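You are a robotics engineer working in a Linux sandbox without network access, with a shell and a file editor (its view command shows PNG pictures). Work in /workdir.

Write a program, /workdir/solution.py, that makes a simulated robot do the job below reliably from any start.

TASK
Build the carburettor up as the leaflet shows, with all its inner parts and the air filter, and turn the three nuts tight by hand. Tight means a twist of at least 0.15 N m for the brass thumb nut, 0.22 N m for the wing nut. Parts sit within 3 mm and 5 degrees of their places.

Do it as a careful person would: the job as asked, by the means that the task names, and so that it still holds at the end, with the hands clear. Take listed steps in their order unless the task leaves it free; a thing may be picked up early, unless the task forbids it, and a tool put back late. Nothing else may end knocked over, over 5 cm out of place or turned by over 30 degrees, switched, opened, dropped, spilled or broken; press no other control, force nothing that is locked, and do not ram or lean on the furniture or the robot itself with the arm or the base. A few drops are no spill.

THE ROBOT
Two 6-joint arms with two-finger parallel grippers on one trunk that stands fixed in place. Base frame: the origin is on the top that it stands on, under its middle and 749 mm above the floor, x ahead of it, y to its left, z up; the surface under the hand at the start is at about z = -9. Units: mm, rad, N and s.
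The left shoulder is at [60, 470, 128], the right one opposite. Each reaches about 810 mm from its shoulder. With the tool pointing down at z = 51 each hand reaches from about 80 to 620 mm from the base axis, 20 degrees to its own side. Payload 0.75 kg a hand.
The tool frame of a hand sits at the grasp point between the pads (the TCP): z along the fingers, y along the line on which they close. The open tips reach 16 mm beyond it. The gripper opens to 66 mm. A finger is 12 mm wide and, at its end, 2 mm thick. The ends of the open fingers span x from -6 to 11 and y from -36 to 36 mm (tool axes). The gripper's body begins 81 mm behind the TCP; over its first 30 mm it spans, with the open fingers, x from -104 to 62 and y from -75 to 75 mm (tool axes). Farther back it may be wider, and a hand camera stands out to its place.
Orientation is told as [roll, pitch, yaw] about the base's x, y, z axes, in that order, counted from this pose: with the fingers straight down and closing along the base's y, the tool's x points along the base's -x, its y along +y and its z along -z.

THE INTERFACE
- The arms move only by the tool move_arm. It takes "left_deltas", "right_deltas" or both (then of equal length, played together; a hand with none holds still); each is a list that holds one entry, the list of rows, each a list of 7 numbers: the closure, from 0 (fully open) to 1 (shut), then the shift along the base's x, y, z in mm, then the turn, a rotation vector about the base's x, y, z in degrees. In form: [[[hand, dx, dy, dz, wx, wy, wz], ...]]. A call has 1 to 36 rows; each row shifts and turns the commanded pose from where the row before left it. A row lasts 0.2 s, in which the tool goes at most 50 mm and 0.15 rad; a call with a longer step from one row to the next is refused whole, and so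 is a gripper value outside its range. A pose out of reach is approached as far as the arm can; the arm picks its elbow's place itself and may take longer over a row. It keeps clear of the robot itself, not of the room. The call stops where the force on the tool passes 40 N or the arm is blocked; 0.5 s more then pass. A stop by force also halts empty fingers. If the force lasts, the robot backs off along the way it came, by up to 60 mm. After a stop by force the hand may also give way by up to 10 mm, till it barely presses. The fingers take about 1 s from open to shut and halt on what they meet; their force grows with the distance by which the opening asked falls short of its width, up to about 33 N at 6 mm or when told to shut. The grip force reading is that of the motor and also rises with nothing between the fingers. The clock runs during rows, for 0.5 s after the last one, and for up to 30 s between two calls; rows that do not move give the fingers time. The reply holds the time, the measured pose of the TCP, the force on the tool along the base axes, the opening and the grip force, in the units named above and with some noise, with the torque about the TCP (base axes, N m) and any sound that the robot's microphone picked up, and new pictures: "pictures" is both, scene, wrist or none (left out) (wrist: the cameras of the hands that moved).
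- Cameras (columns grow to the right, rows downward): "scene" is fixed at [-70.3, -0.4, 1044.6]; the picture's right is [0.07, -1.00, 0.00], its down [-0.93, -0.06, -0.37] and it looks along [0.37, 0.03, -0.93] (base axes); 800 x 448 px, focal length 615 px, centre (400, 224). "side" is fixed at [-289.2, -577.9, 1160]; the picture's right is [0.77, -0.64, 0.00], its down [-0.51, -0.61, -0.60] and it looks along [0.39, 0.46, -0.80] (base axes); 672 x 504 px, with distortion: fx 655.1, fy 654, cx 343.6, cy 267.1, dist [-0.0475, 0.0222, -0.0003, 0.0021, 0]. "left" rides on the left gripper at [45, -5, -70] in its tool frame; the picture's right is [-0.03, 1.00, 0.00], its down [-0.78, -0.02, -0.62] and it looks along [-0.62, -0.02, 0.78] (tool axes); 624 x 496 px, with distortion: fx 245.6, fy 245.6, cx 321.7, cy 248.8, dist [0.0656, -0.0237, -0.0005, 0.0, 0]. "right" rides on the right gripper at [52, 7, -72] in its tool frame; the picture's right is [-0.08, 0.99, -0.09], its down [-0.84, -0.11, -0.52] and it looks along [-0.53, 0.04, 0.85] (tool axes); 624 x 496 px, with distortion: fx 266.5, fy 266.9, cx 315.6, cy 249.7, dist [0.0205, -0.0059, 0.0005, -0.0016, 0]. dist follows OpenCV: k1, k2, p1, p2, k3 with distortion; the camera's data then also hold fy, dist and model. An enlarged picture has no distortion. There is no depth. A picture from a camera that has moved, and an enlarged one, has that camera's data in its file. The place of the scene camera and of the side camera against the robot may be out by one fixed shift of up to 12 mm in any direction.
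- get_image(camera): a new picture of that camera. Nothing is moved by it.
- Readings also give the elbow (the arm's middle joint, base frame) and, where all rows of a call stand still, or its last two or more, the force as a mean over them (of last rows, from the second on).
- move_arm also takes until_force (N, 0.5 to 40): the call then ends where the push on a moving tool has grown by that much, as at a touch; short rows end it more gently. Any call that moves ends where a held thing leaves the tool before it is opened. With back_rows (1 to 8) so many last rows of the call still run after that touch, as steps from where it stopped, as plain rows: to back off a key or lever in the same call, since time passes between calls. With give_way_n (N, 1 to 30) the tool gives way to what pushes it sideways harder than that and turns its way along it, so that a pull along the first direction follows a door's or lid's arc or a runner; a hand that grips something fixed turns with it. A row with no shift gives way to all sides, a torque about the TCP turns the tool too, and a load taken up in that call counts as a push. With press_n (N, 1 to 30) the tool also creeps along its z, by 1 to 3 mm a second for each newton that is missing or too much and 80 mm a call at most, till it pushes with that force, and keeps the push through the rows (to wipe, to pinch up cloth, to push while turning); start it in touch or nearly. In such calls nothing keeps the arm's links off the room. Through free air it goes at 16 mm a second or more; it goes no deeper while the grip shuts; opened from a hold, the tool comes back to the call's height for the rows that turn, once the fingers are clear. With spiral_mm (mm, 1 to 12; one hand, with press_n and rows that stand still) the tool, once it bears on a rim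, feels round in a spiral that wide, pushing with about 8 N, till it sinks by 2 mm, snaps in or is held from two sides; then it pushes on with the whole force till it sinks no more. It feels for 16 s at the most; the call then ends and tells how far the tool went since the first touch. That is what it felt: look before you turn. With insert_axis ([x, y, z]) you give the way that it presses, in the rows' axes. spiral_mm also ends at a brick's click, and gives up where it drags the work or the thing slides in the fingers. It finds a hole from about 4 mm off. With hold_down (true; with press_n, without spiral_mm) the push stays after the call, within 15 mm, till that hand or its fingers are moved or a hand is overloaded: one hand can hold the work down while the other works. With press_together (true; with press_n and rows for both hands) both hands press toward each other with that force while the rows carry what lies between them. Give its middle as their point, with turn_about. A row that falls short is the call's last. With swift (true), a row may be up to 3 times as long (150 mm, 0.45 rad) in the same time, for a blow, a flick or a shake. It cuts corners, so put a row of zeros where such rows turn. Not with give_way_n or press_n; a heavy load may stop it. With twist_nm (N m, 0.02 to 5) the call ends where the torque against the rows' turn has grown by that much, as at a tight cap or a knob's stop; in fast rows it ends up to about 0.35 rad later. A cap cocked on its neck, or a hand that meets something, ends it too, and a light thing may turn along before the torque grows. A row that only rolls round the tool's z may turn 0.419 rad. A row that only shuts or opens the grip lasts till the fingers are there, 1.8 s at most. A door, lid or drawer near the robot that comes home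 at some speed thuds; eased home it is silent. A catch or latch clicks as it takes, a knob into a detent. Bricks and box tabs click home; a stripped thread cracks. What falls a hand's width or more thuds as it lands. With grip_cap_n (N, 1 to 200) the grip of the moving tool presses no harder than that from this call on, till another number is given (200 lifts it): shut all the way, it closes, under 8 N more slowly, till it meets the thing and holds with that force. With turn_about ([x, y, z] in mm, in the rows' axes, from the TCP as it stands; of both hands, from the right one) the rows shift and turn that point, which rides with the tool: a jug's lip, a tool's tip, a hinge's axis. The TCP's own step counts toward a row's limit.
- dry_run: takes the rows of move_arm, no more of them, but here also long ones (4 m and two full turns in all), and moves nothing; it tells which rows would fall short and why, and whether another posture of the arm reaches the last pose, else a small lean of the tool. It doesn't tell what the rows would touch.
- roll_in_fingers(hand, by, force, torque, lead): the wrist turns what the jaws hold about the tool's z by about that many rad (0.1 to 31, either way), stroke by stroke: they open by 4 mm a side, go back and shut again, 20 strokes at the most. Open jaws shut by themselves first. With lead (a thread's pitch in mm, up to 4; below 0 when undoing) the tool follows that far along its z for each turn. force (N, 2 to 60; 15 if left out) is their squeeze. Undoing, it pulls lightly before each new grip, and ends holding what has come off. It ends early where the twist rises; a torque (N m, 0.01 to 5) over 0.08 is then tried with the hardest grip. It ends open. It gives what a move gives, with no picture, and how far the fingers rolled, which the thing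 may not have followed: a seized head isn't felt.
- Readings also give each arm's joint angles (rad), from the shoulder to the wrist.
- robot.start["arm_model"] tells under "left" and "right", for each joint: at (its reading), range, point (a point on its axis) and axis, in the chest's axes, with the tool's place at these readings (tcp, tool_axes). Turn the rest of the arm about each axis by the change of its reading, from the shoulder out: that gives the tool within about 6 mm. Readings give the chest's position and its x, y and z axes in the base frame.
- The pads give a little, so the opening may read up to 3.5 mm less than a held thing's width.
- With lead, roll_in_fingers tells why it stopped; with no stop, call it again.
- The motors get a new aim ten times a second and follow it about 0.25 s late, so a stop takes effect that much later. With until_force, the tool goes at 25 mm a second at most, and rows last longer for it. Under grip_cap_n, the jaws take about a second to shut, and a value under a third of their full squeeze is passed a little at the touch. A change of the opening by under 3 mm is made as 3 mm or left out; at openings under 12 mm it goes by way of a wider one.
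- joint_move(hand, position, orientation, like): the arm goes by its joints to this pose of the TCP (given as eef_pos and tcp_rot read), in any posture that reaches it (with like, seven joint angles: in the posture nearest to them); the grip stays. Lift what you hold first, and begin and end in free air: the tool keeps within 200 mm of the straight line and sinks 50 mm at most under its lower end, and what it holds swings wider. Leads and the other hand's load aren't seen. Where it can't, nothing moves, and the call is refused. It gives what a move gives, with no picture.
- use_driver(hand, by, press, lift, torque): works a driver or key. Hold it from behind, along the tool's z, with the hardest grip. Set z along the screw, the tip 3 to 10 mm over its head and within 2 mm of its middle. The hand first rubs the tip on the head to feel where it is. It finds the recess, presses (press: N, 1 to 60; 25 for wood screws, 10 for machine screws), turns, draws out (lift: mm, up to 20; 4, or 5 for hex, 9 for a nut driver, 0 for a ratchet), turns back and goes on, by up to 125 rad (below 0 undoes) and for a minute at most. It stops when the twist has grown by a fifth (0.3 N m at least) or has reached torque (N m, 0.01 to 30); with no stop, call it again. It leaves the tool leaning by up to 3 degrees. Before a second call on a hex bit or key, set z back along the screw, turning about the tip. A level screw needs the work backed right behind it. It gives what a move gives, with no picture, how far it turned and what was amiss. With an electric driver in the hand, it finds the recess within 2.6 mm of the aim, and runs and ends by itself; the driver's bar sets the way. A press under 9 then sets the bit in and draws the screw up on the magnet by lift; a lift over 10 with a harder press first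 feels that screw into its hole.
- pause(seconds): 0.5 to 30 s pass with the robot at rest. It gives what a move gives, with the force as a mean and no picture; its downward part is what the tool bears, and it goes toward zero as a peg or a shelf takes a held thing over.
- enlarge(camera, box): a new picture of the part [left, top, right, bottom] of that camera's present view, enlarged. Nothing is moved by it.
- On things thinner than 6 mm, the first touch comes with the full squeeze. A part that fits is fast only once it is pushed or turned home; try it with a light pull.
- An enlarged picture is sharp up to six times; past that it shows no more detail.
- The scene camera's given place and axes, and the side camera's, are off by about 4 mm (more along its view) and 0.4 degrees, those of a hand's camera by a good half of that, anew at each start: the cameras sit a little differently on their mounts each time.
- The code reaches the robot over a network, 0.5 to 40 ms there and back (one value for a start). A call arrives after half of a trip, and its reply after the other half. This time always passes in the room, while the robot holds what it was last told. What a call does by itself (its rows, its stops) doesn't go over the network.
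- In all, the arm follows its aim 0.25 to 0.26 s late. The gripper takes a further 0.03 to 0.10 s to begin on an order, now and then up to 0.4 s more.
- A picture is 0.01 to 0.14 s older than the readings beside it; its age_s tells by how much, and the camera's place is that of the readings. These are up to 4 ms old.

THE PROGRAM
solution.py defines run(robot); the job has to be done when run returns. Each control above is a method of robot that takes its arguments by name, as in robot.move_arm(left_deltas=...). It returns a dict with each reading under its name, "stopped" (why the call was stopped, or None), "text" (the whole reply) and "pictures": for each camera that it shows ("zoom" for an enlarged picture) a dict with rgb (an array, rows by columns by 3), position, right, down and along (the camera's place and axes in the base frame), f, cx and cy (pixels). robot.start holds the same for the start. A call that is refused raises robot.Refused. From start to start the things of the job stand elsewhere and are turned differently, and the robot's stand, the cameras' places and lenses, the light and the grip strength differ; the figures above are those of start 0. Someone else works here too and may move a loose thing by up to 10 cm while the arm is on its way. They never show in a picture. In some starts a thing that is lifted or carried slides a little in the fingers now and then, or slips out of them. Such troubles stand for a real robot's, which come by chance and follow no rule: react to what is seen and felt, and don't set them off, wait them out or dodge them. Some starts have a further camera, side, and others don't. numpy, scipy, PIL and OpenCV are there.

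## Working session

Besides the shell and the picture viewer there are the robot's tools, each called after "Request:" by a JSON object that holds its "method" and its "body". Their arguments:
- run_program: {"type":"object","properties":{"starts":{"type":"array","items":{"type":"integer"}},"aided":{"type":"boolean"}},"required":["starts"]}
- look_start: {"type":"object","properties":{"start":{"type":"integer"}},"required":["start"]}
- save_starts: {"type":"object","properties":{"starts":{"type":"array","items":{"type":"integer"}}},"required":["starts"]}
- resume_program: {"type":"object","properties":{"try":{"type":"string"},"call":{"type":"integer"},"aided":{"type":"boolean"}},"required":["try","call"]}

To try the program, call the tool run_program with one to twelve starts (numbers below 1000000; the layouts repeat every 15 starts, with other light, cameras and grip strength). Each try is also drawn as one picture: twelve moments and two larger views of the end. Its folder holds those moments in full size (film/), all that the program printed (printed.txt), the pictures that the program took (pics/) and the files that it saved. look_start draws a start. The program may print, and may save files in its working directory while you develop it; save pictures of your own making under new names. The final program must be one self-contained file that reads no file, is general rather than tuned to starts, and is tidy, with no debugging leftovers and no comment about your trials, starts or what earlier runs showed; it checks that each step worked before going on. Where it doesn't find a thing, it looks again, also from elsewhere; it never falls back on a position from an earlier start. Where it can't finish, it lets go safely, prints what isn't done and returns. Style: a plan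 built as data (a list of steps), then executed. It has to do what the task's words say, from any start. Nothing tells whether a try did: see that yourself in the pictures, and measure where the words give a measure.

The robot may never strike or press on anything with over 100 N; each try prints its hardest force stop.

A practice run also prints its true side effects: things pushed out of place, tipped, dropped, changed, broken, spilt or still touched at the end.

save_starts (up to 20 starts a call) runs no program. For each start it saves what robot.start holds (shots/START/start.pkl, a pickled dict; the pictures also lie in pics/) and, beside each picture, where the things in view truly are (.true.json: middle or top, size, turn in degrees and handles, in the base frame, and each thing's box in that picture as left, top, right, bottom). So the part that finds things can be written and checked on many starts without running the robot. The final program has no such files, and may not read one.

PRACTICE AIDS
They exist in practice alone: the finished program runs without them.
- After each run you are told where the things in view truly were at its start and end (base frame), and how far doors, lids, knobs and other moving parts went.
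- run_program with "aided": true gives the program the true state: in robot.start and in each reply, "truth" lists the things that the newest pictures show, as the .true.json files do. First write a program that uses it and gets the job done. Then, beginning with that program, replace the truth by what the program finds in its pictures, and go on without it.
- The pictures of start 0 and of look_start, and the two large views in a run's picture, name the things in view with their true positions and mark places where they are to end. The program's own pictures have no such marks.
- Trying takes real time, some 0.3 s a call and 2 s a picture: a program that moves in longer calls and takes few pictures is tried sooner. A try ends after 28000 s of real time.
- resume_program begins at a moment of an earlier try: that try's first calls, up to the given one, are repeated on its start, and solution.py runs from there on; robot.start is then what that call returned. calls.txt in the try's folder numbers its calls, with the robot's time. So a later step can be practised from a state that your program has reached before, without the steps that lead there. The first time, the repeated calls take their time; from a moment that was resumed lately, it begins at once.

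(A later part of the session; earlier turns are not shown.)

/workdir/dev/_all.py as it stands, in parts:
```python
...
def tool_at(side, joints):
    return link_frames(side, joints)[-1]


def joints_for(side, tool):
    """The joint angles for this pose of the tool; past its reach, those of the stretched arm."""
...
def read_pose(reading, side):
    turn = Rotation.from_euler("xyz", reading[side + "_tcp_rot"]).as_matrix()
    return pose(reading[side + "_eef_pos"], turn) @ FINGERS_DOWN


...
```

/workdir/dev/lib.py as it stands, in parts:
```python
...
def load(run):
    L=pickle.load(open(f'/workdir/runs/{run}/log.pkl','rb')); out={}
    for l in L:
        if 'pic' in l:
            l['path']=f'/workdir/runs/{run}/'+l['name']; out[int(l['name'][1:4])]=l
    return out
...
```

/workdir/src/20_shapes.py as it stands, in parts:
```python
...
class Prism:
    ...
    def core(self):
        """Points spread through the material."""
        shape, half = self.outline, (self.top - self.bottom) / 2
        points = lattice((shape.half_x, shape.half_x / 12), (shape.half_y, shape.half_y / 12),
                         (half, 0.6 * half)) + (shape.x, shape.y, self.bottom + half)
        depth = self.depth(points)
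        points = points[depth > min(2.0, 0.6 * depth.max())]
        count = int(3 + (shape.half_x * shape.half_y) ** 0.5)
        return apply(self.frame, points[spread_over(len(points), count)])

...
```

```bash
cd /workdir; cat dev/lib.py dev/t20.py dev/kin0.py; cat solution.py
```

```text
import os; os.environ["OMP_NUM_THREADS"]="1"; os.environ["OPENBLAS_NUM_THREADS"]="1"
import glob,pickle,sys,time
_src=''.join(open(f).read() for f in sorted(glob.glob('/workdir/src/[1-8]*.py')))
open('/workdir/dev/_all.py','w').write(_src)
def dbg(*a,**k): pass
exec(compile(_src,'/workdir/dev/_all.py','exec'))
np.set_printoptions(precision=2,suppress=True,linewidth=200)
def load(run):
    L=pickle.load(open(f'/workdir/runs/{run}/log.pkl','rb')); out={}
    for l in L:
        if 'pic' in l:
            l['path']=f'/workdir/runs/{run}/'+l['name']; out[int(l['name'][1:4])]=l
    return out
def getpic(l):
    d=dict(l['pic'],rgb=cv2.imread(l['path'])[:,:,::-1]); return Picture(d,camera_pose(d))
def draw(p,items,txt='',k=1):
    m=p.rgb[:,:,::-1].copy()
    if k!=1: m=cv2.resize(m,None,fx=k,fy=k,interpolation=cv2.INTER_CUBIC)
    for i,(s,f) in enumerate(items):
        P,_,w=s.edges(f,p)
        for u,ww in zip((p.project(P)+.5)*k-.5,w):
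            if abs(u).max()<5000: cv2.circle(m,tuple((u*16).round().astype(int).tolist()),12,[(0,0,255),(255,0,255),(255,255,0)][i%3] if ww==1 else (255,80,0),-1,cv2.LINE_AA,4)
    cv2.putText(m,txt,(4,14),0,.45,(0,0,0),3); cv2.putText(m,txt,(4,14),0,.45,(0,255,255),1)
    return m
def sheet(ims,cols=3,name='a',sc=1):
    if sc!=1: ims=[cv2.resize(m,None,fx=sc,fy=sc,interpolation=cv2.INTER_AREA) for m in ims]
    h=max(m.shape[0] for m in ims); w=max(m.shape[1] for m in ims); rows=-(-len(ims)//cols)
    M=np.zeros((rows*h,cols*w,3),np.uint8)
    for i,m in enumerate(ims): M[i//cols*h:i//cols*h+m.shape[0],i%cols*w:i%cols*w+m.shape[1]]=m
    cv2.imwrite('/workdir/v/'+name+'.png',M)
def toolpose(r,side): return pose(r[side+'_eef_pos'],Rotation.from_euler('xyz',r[side+'_tcp_rot']).as_matrix()@np.diag([-1.,1,-1]))
from lib import *
import json
def truth(s):
    d={}
    for c in('scene','side','left','right'):
        for t in json.load(open(f'/workdir/shots/{s}/pics/000_{c}.true.json'))['things']: d[t['name'],tuple(t['centre'])]=t
    return list(d.values())
SC=.957*np.array([1.038,.970,1.006,.992,1.002,.977,.977,.976,.990,1.017,1.020,1.016,.989,1.020,1.010])
def mosaic(s,cam):
    D=[dict(l['pic'],rgb=cv2.imread(l['path'])[:,:,::-1]) for l in load('007_start%d'%s).values() if l['cam']==cam]
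    return Picture(stitched(D[0],D[1:]),camera_pose(D[0]))
AREA=lattice((390,2.5),(620,2.5))+(210,0)
if __name__=='__main__':
 for s in map(int,sys.argv[1:]):
  T=truth(s); sc=SC[s%15]; pl=[t for t in T if 'plunger' in t['name']][0]; P=upright(*pl['centre'][:2],pl['foot_top_z'][0]-4,pl['yaw']*DEG)
  T+=[dict(name='rack',centre=apply(P,[-57*sc,0,0]),yaw=pl['yaw']),dict(name='body',centre=apply(P,[148,55,0]),yaw=pl['yaw'])]
  for cam in('scene','side'):
    p=mosaic(s,cam); out=[]; t0=time.time(); bench=-5; items=[]
    for kind,n in[(BODY,1),(RACK,1),(CHOKE,2),(BOOSTER,2),(STRAINER,1),(FLOAT,1),(GASKET,1),(COVER,1),(THUMB_NUT,2),(FILTER,1),(LID,1),(WING_NUT,1)]:
        t1=time.time(); c=candidates(p,kind,.96 if kind is BODY else sc,bench,AREA); S=Solid(kind.prisms,sc); o=''
        if kind is BODY: bench=fit(S,c[0][1],p,[20,20,20,.01,.01,.1],3).frame[2,3]-70*sc
        c=[c[k] for k in peaks([x[0] for x in c],np.array([x[1][:3,3] for x in c]),n+1,S.radius)]
        for v,F in c:
            ok=any(kind.name in t['name'] and norm(apply(F,S.middle)[:2]-t['centre'][:2])<25 and (kind.turns>1 or abs(wrap(yaw_of(F)-t['yaw']*DEG))<.15) for t in T)
            o+='%d%s'%(v*100,'+' if ok else '-')
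        items+=[(S,F) for v,F in c[:n]]
        out.append(kind.name.split()[-1 if kind in(LID,COVER,STRAINER) else 0][:3]+o)
    print(s,cam[:2],' '.join(out),'%.0fs'%(time.time()-t0),flush=True); cv2.imwrite('../v/m%d%s.png'%(s,cam),draw(p,items))
import numpy as np, cv2, time, pickle
from scipy.spatial.transform import Rotation as Rot
R0=np.diag([-1.,1,-1])
SH={'left':np.array([60,470,128.]),'right':np.array([60,-470,128.])}
M=np.array([[0,0,1.],[0,1,0],[-1,0,0]])
def rot(v): return Rot.from_rotvec(v).as_matrix()
def rv(R): return Rot.from_matrix(R).as_rotvec()
def Rx(a): return rot([a,0,0])
def Ry(a): return rot([0,a,0])
def Rz(a): return rot([0,0,a])
def fk(side,q):
    R=Rz(q[0])@Ry(q[1]); p=SH[side]+R@[59.55,0,300]
    R=R@Ry(q[2]); p=p+R@[300,0,0]
    R=R@Rx(q[3])@Ry(q[4])@Rx(q[5])
    return p+R@[199.8,0,0],R@M
def ik(side,p,R):
    w=p-199.8*R[:,2]-SH[side]
    q0=np.arctan2(w[1],w[0]); r=np.hypot(w[0],w[1]); d=np.hypot(r,w[2])
    a=np.hypot(59.55,300); b=300
    if d>a+b-1: return None
    el=np.arctan2(w[2],r)
    ua=el+np.arccos((a*a+d*d-b*b)/(2*a*d)); fa=el-np.arccos((b*b+d*d-a*a)/(2*b*d))
    q1=np.arctan2(300,59.55)-ua; q2=-fa-q1
    W=(Rz(q0)@Ry(q1+q2)).T@R@M.T
    return np.r_[q0,q1,q2,Rot.from_matrix(W).as_euler('XYX')]
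def pose(r,side): return np.array(r[side+'_eef_pos']),Rot.from_euler('xyz',r[side+'_tcp_rot']).as_matrix()@R0
class Bot:
    def __init__(s,robot):
        s.robot=robot; s.r=robot.start; s.cmd={k:pose(s.r,k) for k in SH}; s.g={k:0 for k in SH}; s.log=[]
    def rows(s,side,poses):
        out=[]
        for p,R in poses:
            p0,R1=s.cmd[side]
            out.append([float(x) for x in [s.g[side],*(p-p0),*np.degrees(rv(R@R1.T))]]); s.cmd[side]=(p,R)
        return out
    def send(s,d,**k):
        s.r=s.robot.move_arm(**{side+'_deltas':[s.rows(side,ps)] for side,ps in d.items()},**k)
        if s.r['stopped']: print('STOP',s.r['stopped'])
        s.log.append(dict(cmd=dict(s.cmd),r={a:b for a,b in s.r.items() if a!='pictures'}))
        return s.r
    def go(s,side,p,R,step=25,rest=1,**k):
        p=np.array(p,float); p0,R1=s.cmd[side]; w=rv(R@R1.T)
        n=int(max(np.linalg.norm(p-p0)/step,np.linalg.norm(w)/0.14))+1
        ps=[(p0+(p-p0)*t,rot(w*t)@R1) for t in np.arange(1,n+1)/n]+[(p,R)]*rest
        while ps:
            s.send({side:ps[:36]},**k); ps=ps[36:]
        return s.r
    def pic(s,cam,box=None,tag=''):
        r=s.robot.enlarge(camera=cam,box=[int(b) for b in box]) if box is not None else s.robot.get_image(camera=cam)
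        p=dict(r['pictures']['zoom' if box is not None else cam])
        name='p%03d_%s_%s.png'%(len(s.log),cam,tag)
        cv2.imwrite(name,p.pop('rgb')[:,:,::-1])
        s.log.append(dict(pic=p,name=name,cam=cam,tag=tag,r={a:b for a,b in s.r.items() if a!='pictures'},truth=r.get('truth')))
        return p
    def zoom(s,cam,P,rad,tag=''):
        c=s.robot.start['pictures'][cam]; H,W=c['rgb'].shape[:2]
        A=np.array([c['right'],c['down'],c['along']]); o=np.array(c['position'])
        if cam in SH:
            p0,R1=pose(s.robot.start,cam); p,R=pose(s.r,cam); D=R@R1.T
            A=A@D.T; o=p+D@(o-p0)
        v=A@(np.array(P)-o); u=c['f']*v[:2]/v[2]+[c['cx'],c['cy']]
        h=min(max(c['f']*rad/v[2],H/12),H/2); w=h*W/H
        u=np.clip(u,[w,h],[W-w,H-h])
        return s.pic(cam,[u[0]-w,u[1]-h,u[0]+w,u[1]+h],tag)
    def save(s): pickle.dump(s.log,open('log.pkl','wb'))
import numpy as np, cv2, time, pickle
from scipy.spatial.transform import Rotation as Rot
R0=np.diag([-1.,1,-1])
SH={'left':np.array([60,470,128.]),'right':np.array([60,-470,128.])}
M=np.array([[0,0,1.],[0,1,0],[-1,0,0]])
def rot(v): return Rot.from_rotvec(v).as_matrix()
def rv(R): return Rot.from_matrix(R).as_rotvec()
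def Rx(a): return rot([a,0,0])
def Ry(a): return rot([0,a,0])
def Rz(a): return rot([0,0,a])
def fk(side,q):
    R=Rz(q[0])@Ry(q[1]); p=SH[side]+R@[59.55,0,300]
    R=R@Ry(q[2]); p=p+R@[300,0,0]
    R=R@Rx(q[3])@Ry(q[4])@Rx(q[5])
    return p+R@[199.8,0,0],R@M
def ik(side,p,R):
    w=p-199.8*R[:,2]-SH[side]
    q0=np.arctan2(w[1],w[0]); r=np.hypot(w[0],w[1]); d=np.hypot(r,w[2])
    a=np.hypot(59.55,300); b=300
    if d>a+b-1: return None
    el=np.arctan2(w[2],r)
    ua=el+np.arccos((a*a+d*d-b*b)/(2*a*d)); fa=el-np.arccos((b*b+d*d-a*a)/(2*b*d))
    q1=np.arctan2(300,59.55)-ua; q2=-fa-q1
    W=(Rz(q0)@Ry(q1+q2)).T@R@M.T
    return np.r_[q0,q1,q2,Rot.from_matrix(W).as_euler('XYX')]
def pose(r,side): return np.array(r[side+'_eef_pos']),Rot.from_euler('xyz',r[side+'_tcp_rot']).as_matrix()@R0
class Bot:
    def __init__(s,robot):
        s.robot=robot; s.r=robot.start; s.cmd={k:pose(s.r,k) for k in SH}; s.g={k:0 for k in SH}; s.log=[]
    def rows(s,side,poses):
        out=[]
        for p,R in poses:
            p0,R1=s.cmd[side]
            out.append([float(x) for x in [s.g[side],*(p-p0),*np.degrees(rv(R@R1.T))]]); s.cmd[side]=(p,R)
        return out
    def send(s,d,**k):
        s.r=s.robot.move_arm(**{side+'_deltas':[s.rows(side,ps)] for side,ps in d.items()},**k)
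        if s.r['stopped']: print('STOP',s.r['stopped'])
        s.log.append(dict(cmd=dict(s.cmd),r={a:b for a,b in s.r.items() if a!='pictures'}))
        return s.r
    def go(s,side,p,R,step=25,rest=1,**k):
        p=np.array(p,float); p0,R1=s.cmd[side]; w=rv(R@R1.T)
        n=int(max(np.linalg.norm(p-p0)/step,np.linalg.norm(w)/0.14))+1
        ps=[(p0+(p-p0)*t,rot(w*t)@R1) for t in np.arange(1,n+1)/n]+[(p,R)]*rest
        while ps:
            s.send({side:ps[:36]},**k); ps=ps[36:]
        return s.r
    def pic(s,cam,box=None,tag=''):
        r=s.robot.enlarge(camera=cam,box=[int(b) for b in box]) if box is not None else s.robot.get_image(camera=cam)
        p=dict(r['pictures']['zoom' if box is not None else cam])
        name='p%03d_%s_%s.png'%(len(s.log),cam,tag)
        cv2.imwrite(name,p.pop('rgb')[:,:,::-1])
        s.log.append(dict(pic=p,name=name,cam=cam,tag=tag,r={a:b for a,b in s.r.items() if a!='pictures'},truth=r.get('truth')))
        return p
    def zoom(s,cam,P,rad,tag=''):
        c=s.robot.start['pictures'][cam]; H,W=c['rgb'].shape[:2]
        A=np.array([c['right'],c['down'],c['along']]); o=np.array(c['position'])
        if cam in SH:
            p0,R1=pose(s.robot.start,cam); p,R=pose(s.r,cam); D=R@R1.T
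            A=A@D.T; o=p+D@(o-p0)
        v=A@(np.array(P)-o); u=c['f']*v[:2]/v[2]+[c['cx'],c['cy']]
        h=min(max(c['f']*rad/v[2],H/12),H/2); w=h*W/H
        u=np.clip(u,[w,h],[W-w,H-h])
        return s.pic(cam,[u[0]-w,u[1]-h,u[0]+w,u[1]+h],tag)
    def save(s): pickle.dump(s.log,open('log.pkl','wb'))
def run(robot):
    b=Bot(robot)
    T={t['name']:t for t in (robot.start['truth']['things'] if isinstance(robot.start['truth'],dict) else robot.start['truth'])}
    pl=T['pump plunger']; yaw=np.radians(pl['yaw']); B=np.array(pl['centre'])+Rz(yaw)@[148,55,45]
    b.go('right',[330,-560,250],R0,step=45)
    b.go('left',[B[0]+30,B[1]+20,200],Rz(yaw+np.pi/2)@Ry(-.4)@R0,step=45,rest=2); b.pic('left',[112,60,512,378],'leaf')
    b.go('left',[300,660,250],Rz(.6)@R0,step=45,rest=2)
    for cam in('scene','side'):
        if cam not in robot.start['pictures']: continue
        H,W=robot.start['pictures'][cam]['rgb'].shape[:2]
        b.pic(cam,[0,0,W,H],'all'); z=2.8
        for t in np.linspace(0,H-H/z,3):
            for l in np.linspace(0,W-W/z,3): b.pic(cam,[l,t,l+W/z,t+H/z],'tile')
    if abs(pl['centre'][0]-276)<3:
        T={n:t['centre'] for n,t in T.items()}; T['wing wing']=[390,496,5]; T['body']=B
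        for n,c in T.items():
            side='left' if c[1]>0 else 'right'; c=np.array(c); tag=n.split()[-1] if 'tube' not in n else n.split()[1]
            if tag in('choke','spring'): continue
            big=85 if tag in('body','cover','gasket','lid','element') else 35
            for y,tl,d,z in [(0,.6,130,75)]+([(-60 if side=='left' else 60,.6,130,85)] if tag in('cover','float','wing') else [])+([(0,0,0,50),(90,0,0,50),(-80,0,0,50)] if tag=='wing' else [])+([(-90,0,0,110),(-90,.3,70,100),(80,0,0,110)] if tag=='body' else []):
                R=Rz(np.radians(y)); p=np.r_[c[:2],z]-R@[d,0,0]; R=R@Ry(-tl)@R0; q=ik(side,p,R)
                if tag in('body','gasket') and y==0: p[2]=100; p[0]+=20; R=Rz(-.8 if side=='left' else .8)@R; p[:2]=c[:2]+(Rz(-.8 if side=='left' else .8)@(p-c))[:2]; q=ik(side,p,R)
                if q is None or abs(q[2])>1.45 or q[4]>2.1 or abs(q[3])>2 or abs(q[5])>2.8: print('skip',tag,y); continue
                b.go(side,[*b.cmd[side][0][:2],170],b.cmd[side][1],step=45); b.go(side,[*p[:2],170],R,step=45); b.go(side,p,R,rest=2)
                b.zoom(side,c,big,tag)
            b.go(side,[*b.cmd[side][0][:2],170],b.cmd[side][1],step=45); b.go(side,[350,350 if side=='left' else -350,200],R0,step=45)
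    b.save()
```

```bash
cd /workdir; sed -i 's/(half, 0.6 \* half)) + (shape.x/(half, 0.6 * half + 0.01)) + (shape.x/' src/20_shapes.py; cd dev; (python t20.py 0 1 2 3 4 5 > o1 2>&1 &) ; python t20.py 22 6 8 9 11 14 > o2 2>&1; sleep 5; cat o1 o2
```

```text
0 sc bod74+17- rac61+15- cho69+63+47- boo65+63+23- str68+45- flo33-30- gas21-20- cov66+29- thu74+72+45- fil69+7- lid78+43- win52-38- 13s
0 si bod68+14- rac61+21- cho71+64+39- boo63+62+24- str69+43- flo42-33- gas80+23- cov38+20- thu79+76+43- fil71+7- lid80+32- win52-44- 13s
1 sc bod74+26- rac60+14- cho71+67+45- boo62+61+29- str73+39- flo44-28- gas23-16- cov24-22- thu62+61+45- fil76+5- lid72+40- win54-39- 13s
1 si bod54-23- rac51+20- cho54+50+38- boo45+42+28- str49+34- flo33-33- gas82+14- cov67+20- thu59+56+49- fil36+10- lid71+35- win48-40- 13s
2 sc bod75+24- rac39+16- cho70+66+49- boo69+67+23- str73+36- flo66+33- gas31-19- cov63+20- thu76+72+41- fil76+11- lid79+38- win40-36- 14s
2 si bod75+26- rac28+17- cho59+50+41- boo62+55+23- str65+29+ flo50-36+ gas83+19- cov70+19- thu80+78+46- fil66+9- lid78+35- win45-39- 13s
3 sc bod76+21- rac57+16- cho66+54+32- boo61+61+22- str67+32- flo32+31- gas17-17- cov54+19- thu45-43-41- fil80+ lid37-28- win42-35- 13s
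3 si bod74+17- rac43+14- cho59+36-34- boo59+57+25- str62+34- flo61+37- gas82+14- cov62+20- thu81+79+46- fil79+16- lid77+45- win44-39- 12s
4 sc bod58+16- rac72+27- cho51-48+47- boo61+60+30- str74+44- flo63+33- gas88+28- cov69+20- thu61+59+38- fil73+11- lid77+41- win33-33- 13s
4 si bod74+24- rac59+21- cho45-34+33- boo63+60+34- str67+36- flo73+35- gas88+20- cov65+18- thu80+78+44- fil75+10- lid80+40- win44-40- 13s
5 sc bod76+24- rac63+24- cho71+68+44- boo67+66+23- str71+34- flo63+33- gas29-20- cov67+22- thu63+61+47- fil75+8- lid75+49- win46-39- 13s
5 si bod76+21- rac55+15- cho65+63+41- boo63+62+22- str76+39- flo62+23- gas86+16- cov60+19- thu70+70+45- fil81+7- lid69+44- win52-40- 13s
22 sc bod71+21- rac69+18- cho70+62+57- boo59+58+28- str71+41- flo65+29- gas88+17- cov69+26- thu67+62+40- fil75+4- lid78+43- win48-39- 13s
22 si bod72+18- rac59+25- cho62+57+36- boo55+54+20- str61+28- flo60+32- gas79+17- cov19-19- thu69+65+46- fil75+ lid72+34- win48-37- 13s
6 sc bod71+18- rac72+15- cho66+66+51- boo66+65+27- str66+40- flo65+28- gas87+18- cov69+27- thu66+61+47- fil72+5- lid79+45- win37-37- 14s
6 si bod77+18- rac55+14- cho65+64+38- boo70+67+27- str62+43- flo63+22- gas85+18- cov62+21- thu74+72+39- fil76+6- lid78+42- win44-41- 13s
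8 sc bod73+21- rac60+15- cho72+69+46- boo61+59+22- str75+48- flo27-25- gas78+20- cov71+23- thu67+63+44- fil70+6- lid77+43- win54-37- 13s
8 si bod18-17- rac58-22- cho65-35-31- boo59-56-33- str65-38- flo60-37- gas16-16- cov55+18- thu62-61-43- fil68+19- lid33-33- win46-43- 13s
9 sc bod78+17- rac66+24- cho71+68+46- boo70+67-26- str73-41- flo57+32- gas88+18- cov73+24- thu71+67+39- fil77-6- lid84+45- win57-38- 13s
9 si bod72+21- rac61+23- cho67+52+39- boo57+53+24- str64+38- flo62+47- gas18-17- cov32+19- thu46-42-36- fil72+10- lid69+38- win47-43- 13s
11 sc bod30-16- rac63+16- cho69+66+44- boo68+68+26- str69+41- flo55+35- gas87+20- cov69+21- thu73+70+44- fil73+8- lid73+44- win36-34- 12s
11 si bod77+20- rac39+14- cho57+57+37- boo61+60+28- str54+35- flo62+34- gas83+21- cov65+19- thu73+70+42- fil76+6- lid74+46- win39-36- 13s
14 sc bod73+15- rac56+14- cho71+65+52- boo55+53+25- str68+46- flo64+42- gas89+19- cov67+26- thu77+65+45- fil72+6- lid76+46- win36-35- 12s
14 si bod28-25- rac24+16- cho58+42-39- boo64+24-23- str39-38- flo37-36- gas15-14- cov26-26- thu70+38-33- fil76+ lid32-30- win45-44- 14s
```

View /workdir/start0/pics/000_side.png

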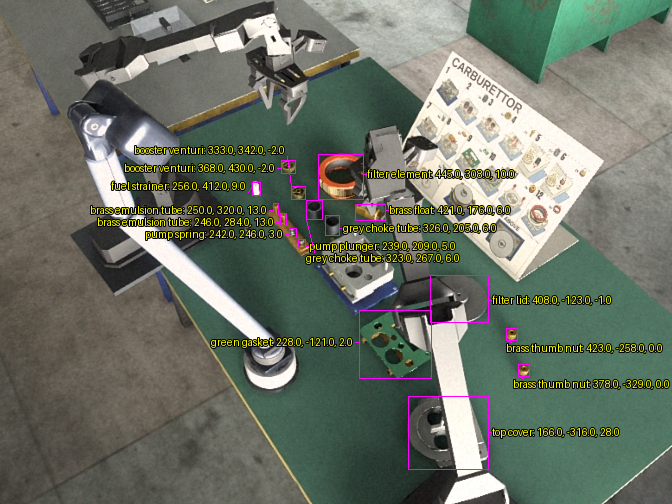

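```bash
cd /workdir; python -c "
import cv2
m=cv2.imread('v/m0scene.png'); print(m.shape)
cv2.imwrite('v/a.png',m[350:1200,300:1800])"
```

```text
(1254, 2240, 3)
```

View /workdir/v/a.png

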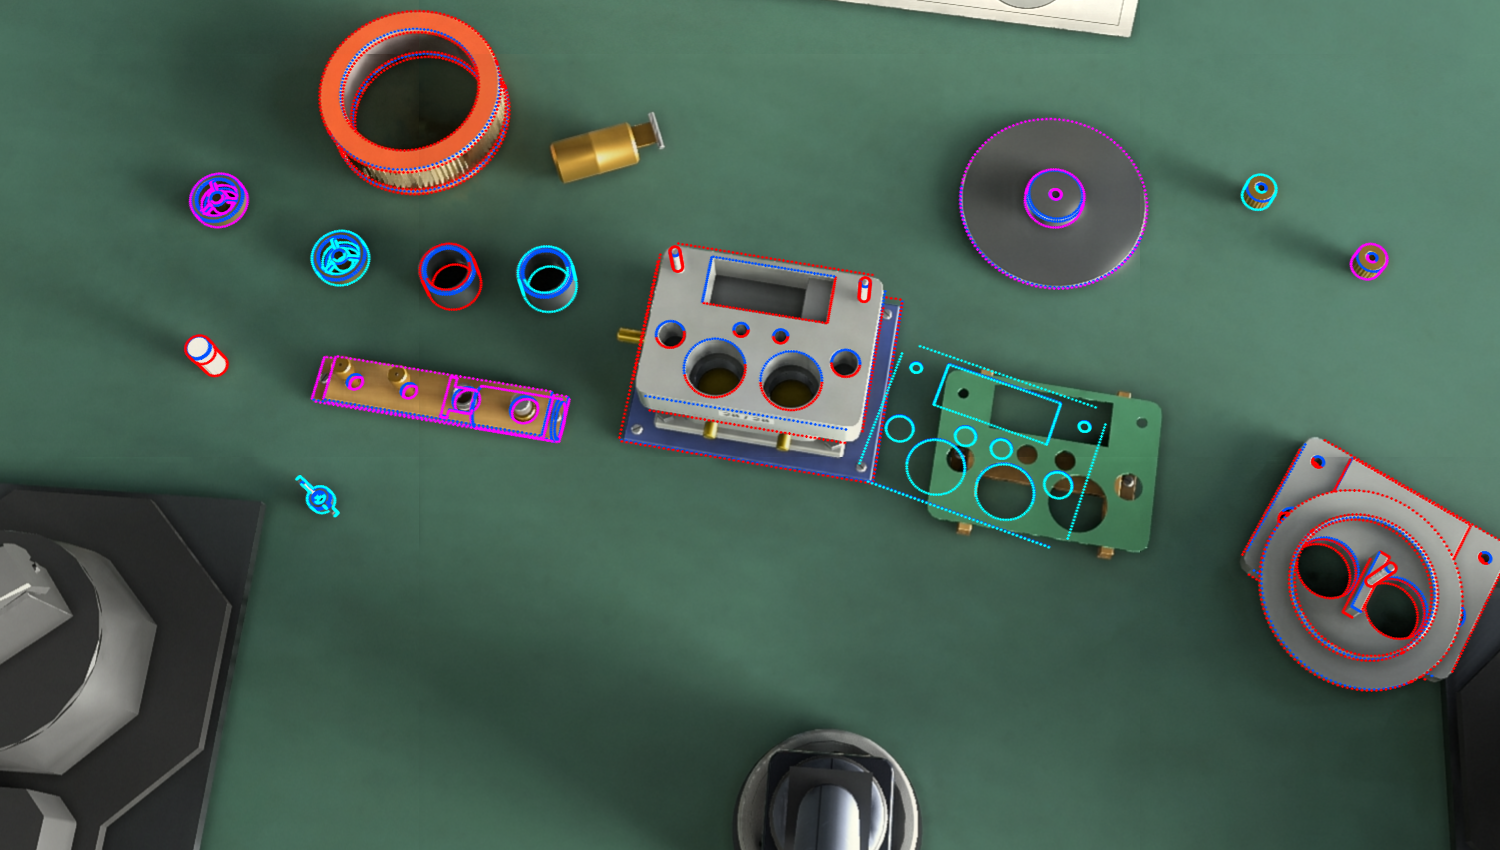

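```bash
cd /workdir/dev; cat > t21.py <<'E'
from lib import *
L=[l for l in load('007_start0').values() if l['cam'] in('scene','side')]
print(L[0]['r'].keys())
for side in('left','right'):
    J=np.array([l['r'][side+'_joint angles'] for l in L])[:,[0,1,3,4,5,6]]
    P=np.array([read_pose(l['r'],side) for l in L]); Q=np.array([joints_for(side,p) for p in P])
    print(J.std(0)*1e3,Q.std(0)*1e3,(J.mean(0)-Q.mean(0))*1e3,P[:,:3,3].std(0),np.std([tool_at(side,j)[:3,3] for j in J],0))
import json
def cam(n): 
    d=json.load(open(f'../start0/pics/000_{n}.json')); return d
print(cam('side'))
E
python t21.py; ls ../runs/007_start0 | head -8; ls ../runs/007_start0/pics | head -5; head -c 600 ../runs/007_start0/calls.txt
python - <<'E'
import cv2,numpy as np
a=cv2.imread('/workdir/v/m0side.png'); b=cv2.imread('/workdir/v/m0scene.png'); c=cv2.imread('/workdir/v/m14scene.png'); d=cv2.imread('/workdir/v/m14side.png')
r=lambda m:cv2.resize(m,(int(m.shape[1]*480/m.shape[0]),480),interpolation=cv2.INTER_AREA)
cv2.imwrite('/workdir/v/a.png',np.vstack([np.hstack([r(a),r(b)])[:,:1490],np.hstack([r(d),r(c)])[:,:1490]]))
E
```

```text
dict_keys(['stopped', 'text', 'time_s', 'left_eef_pos', 'left_tcp_rot', 'left_force', 'left_mean force', 'left_ft_torque', 'left_finger_gap', 'left_grasp_force', 'left_joint angles', 'left_elbow', 'right_eef_pos', 'right_tcp_rot', 'right_force', 'right_mean force', 'right_ft_torque', 'right_finger_gap', 'right_grasp_force', 'right_joint angles', 'right_elbow', "left joints allow a turn about the tool's z of", 'chest position', 'chest axes', 'truth'])
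[0. 0. 0. 0. 0. 0.] [0. 0. 0. 0. 0. 0.] [-1360.91    -0.19  1571.39    27.97    -0.18  -170.22] [0. 0. 0.] [0. 0. 0.]
[0. 0. 0. 0. 0. 0.] [0. 0. 0. 0. 0. 0.] [  -0.32    0.69 1569.65   -1.      1.59   -2.84] [0. 0. 0.] [0. 0. 0.]
{'position': [-289.2, -577.9, 1160.0], 'right': [0.7677, -0.6408, 0.0], 'down': [-0.5115, -0.6128, -0.6024], 'along': [0.386, 0.4625, -0.7982], 'f': 655.1, 'cx': 343.6, 'cy': 267.1, 'fy': 654.0, 'dist': [-0.0475, 0.0222, -0.0003, 0.0021, 0], 'model': 'radial', 'age_s': 0.054}
calls.txt
film
film.png
log.pkl
p002_left_leaf.png
p004_scene_all.png
p005_scene_tile.png
p006_scene_tile.png
000_left.json
000_left.png
000_right.json
000_right.png
000_scene.json
1 3.6 s move_arm
2 5.7 s move_arm
3 5.7 s enlarge
4 9.4 s move_arm
5 9.4 s enlarge
6 9.4 s enlarge
7 9.4 s enlarge
8 9.5 s enlarge
9 9.5 s enlarge
10 9.5 s enlarge
11 9.5 s enlarge
12 9.6 s enlarge
13 9.6 s enlarge
14 9.6 s enlarge
15 9.6 s enlarge
16 9.7 s enlarge
17 9.7 s enlarge
18 9.7 s enlarge
19 9.7 s enlarge
20 9.7 s enlarge
21 9.8 s enlarge
22 9.8 s enlarge
23 9.8 s enlarge
24 9.8 s enlarge
```

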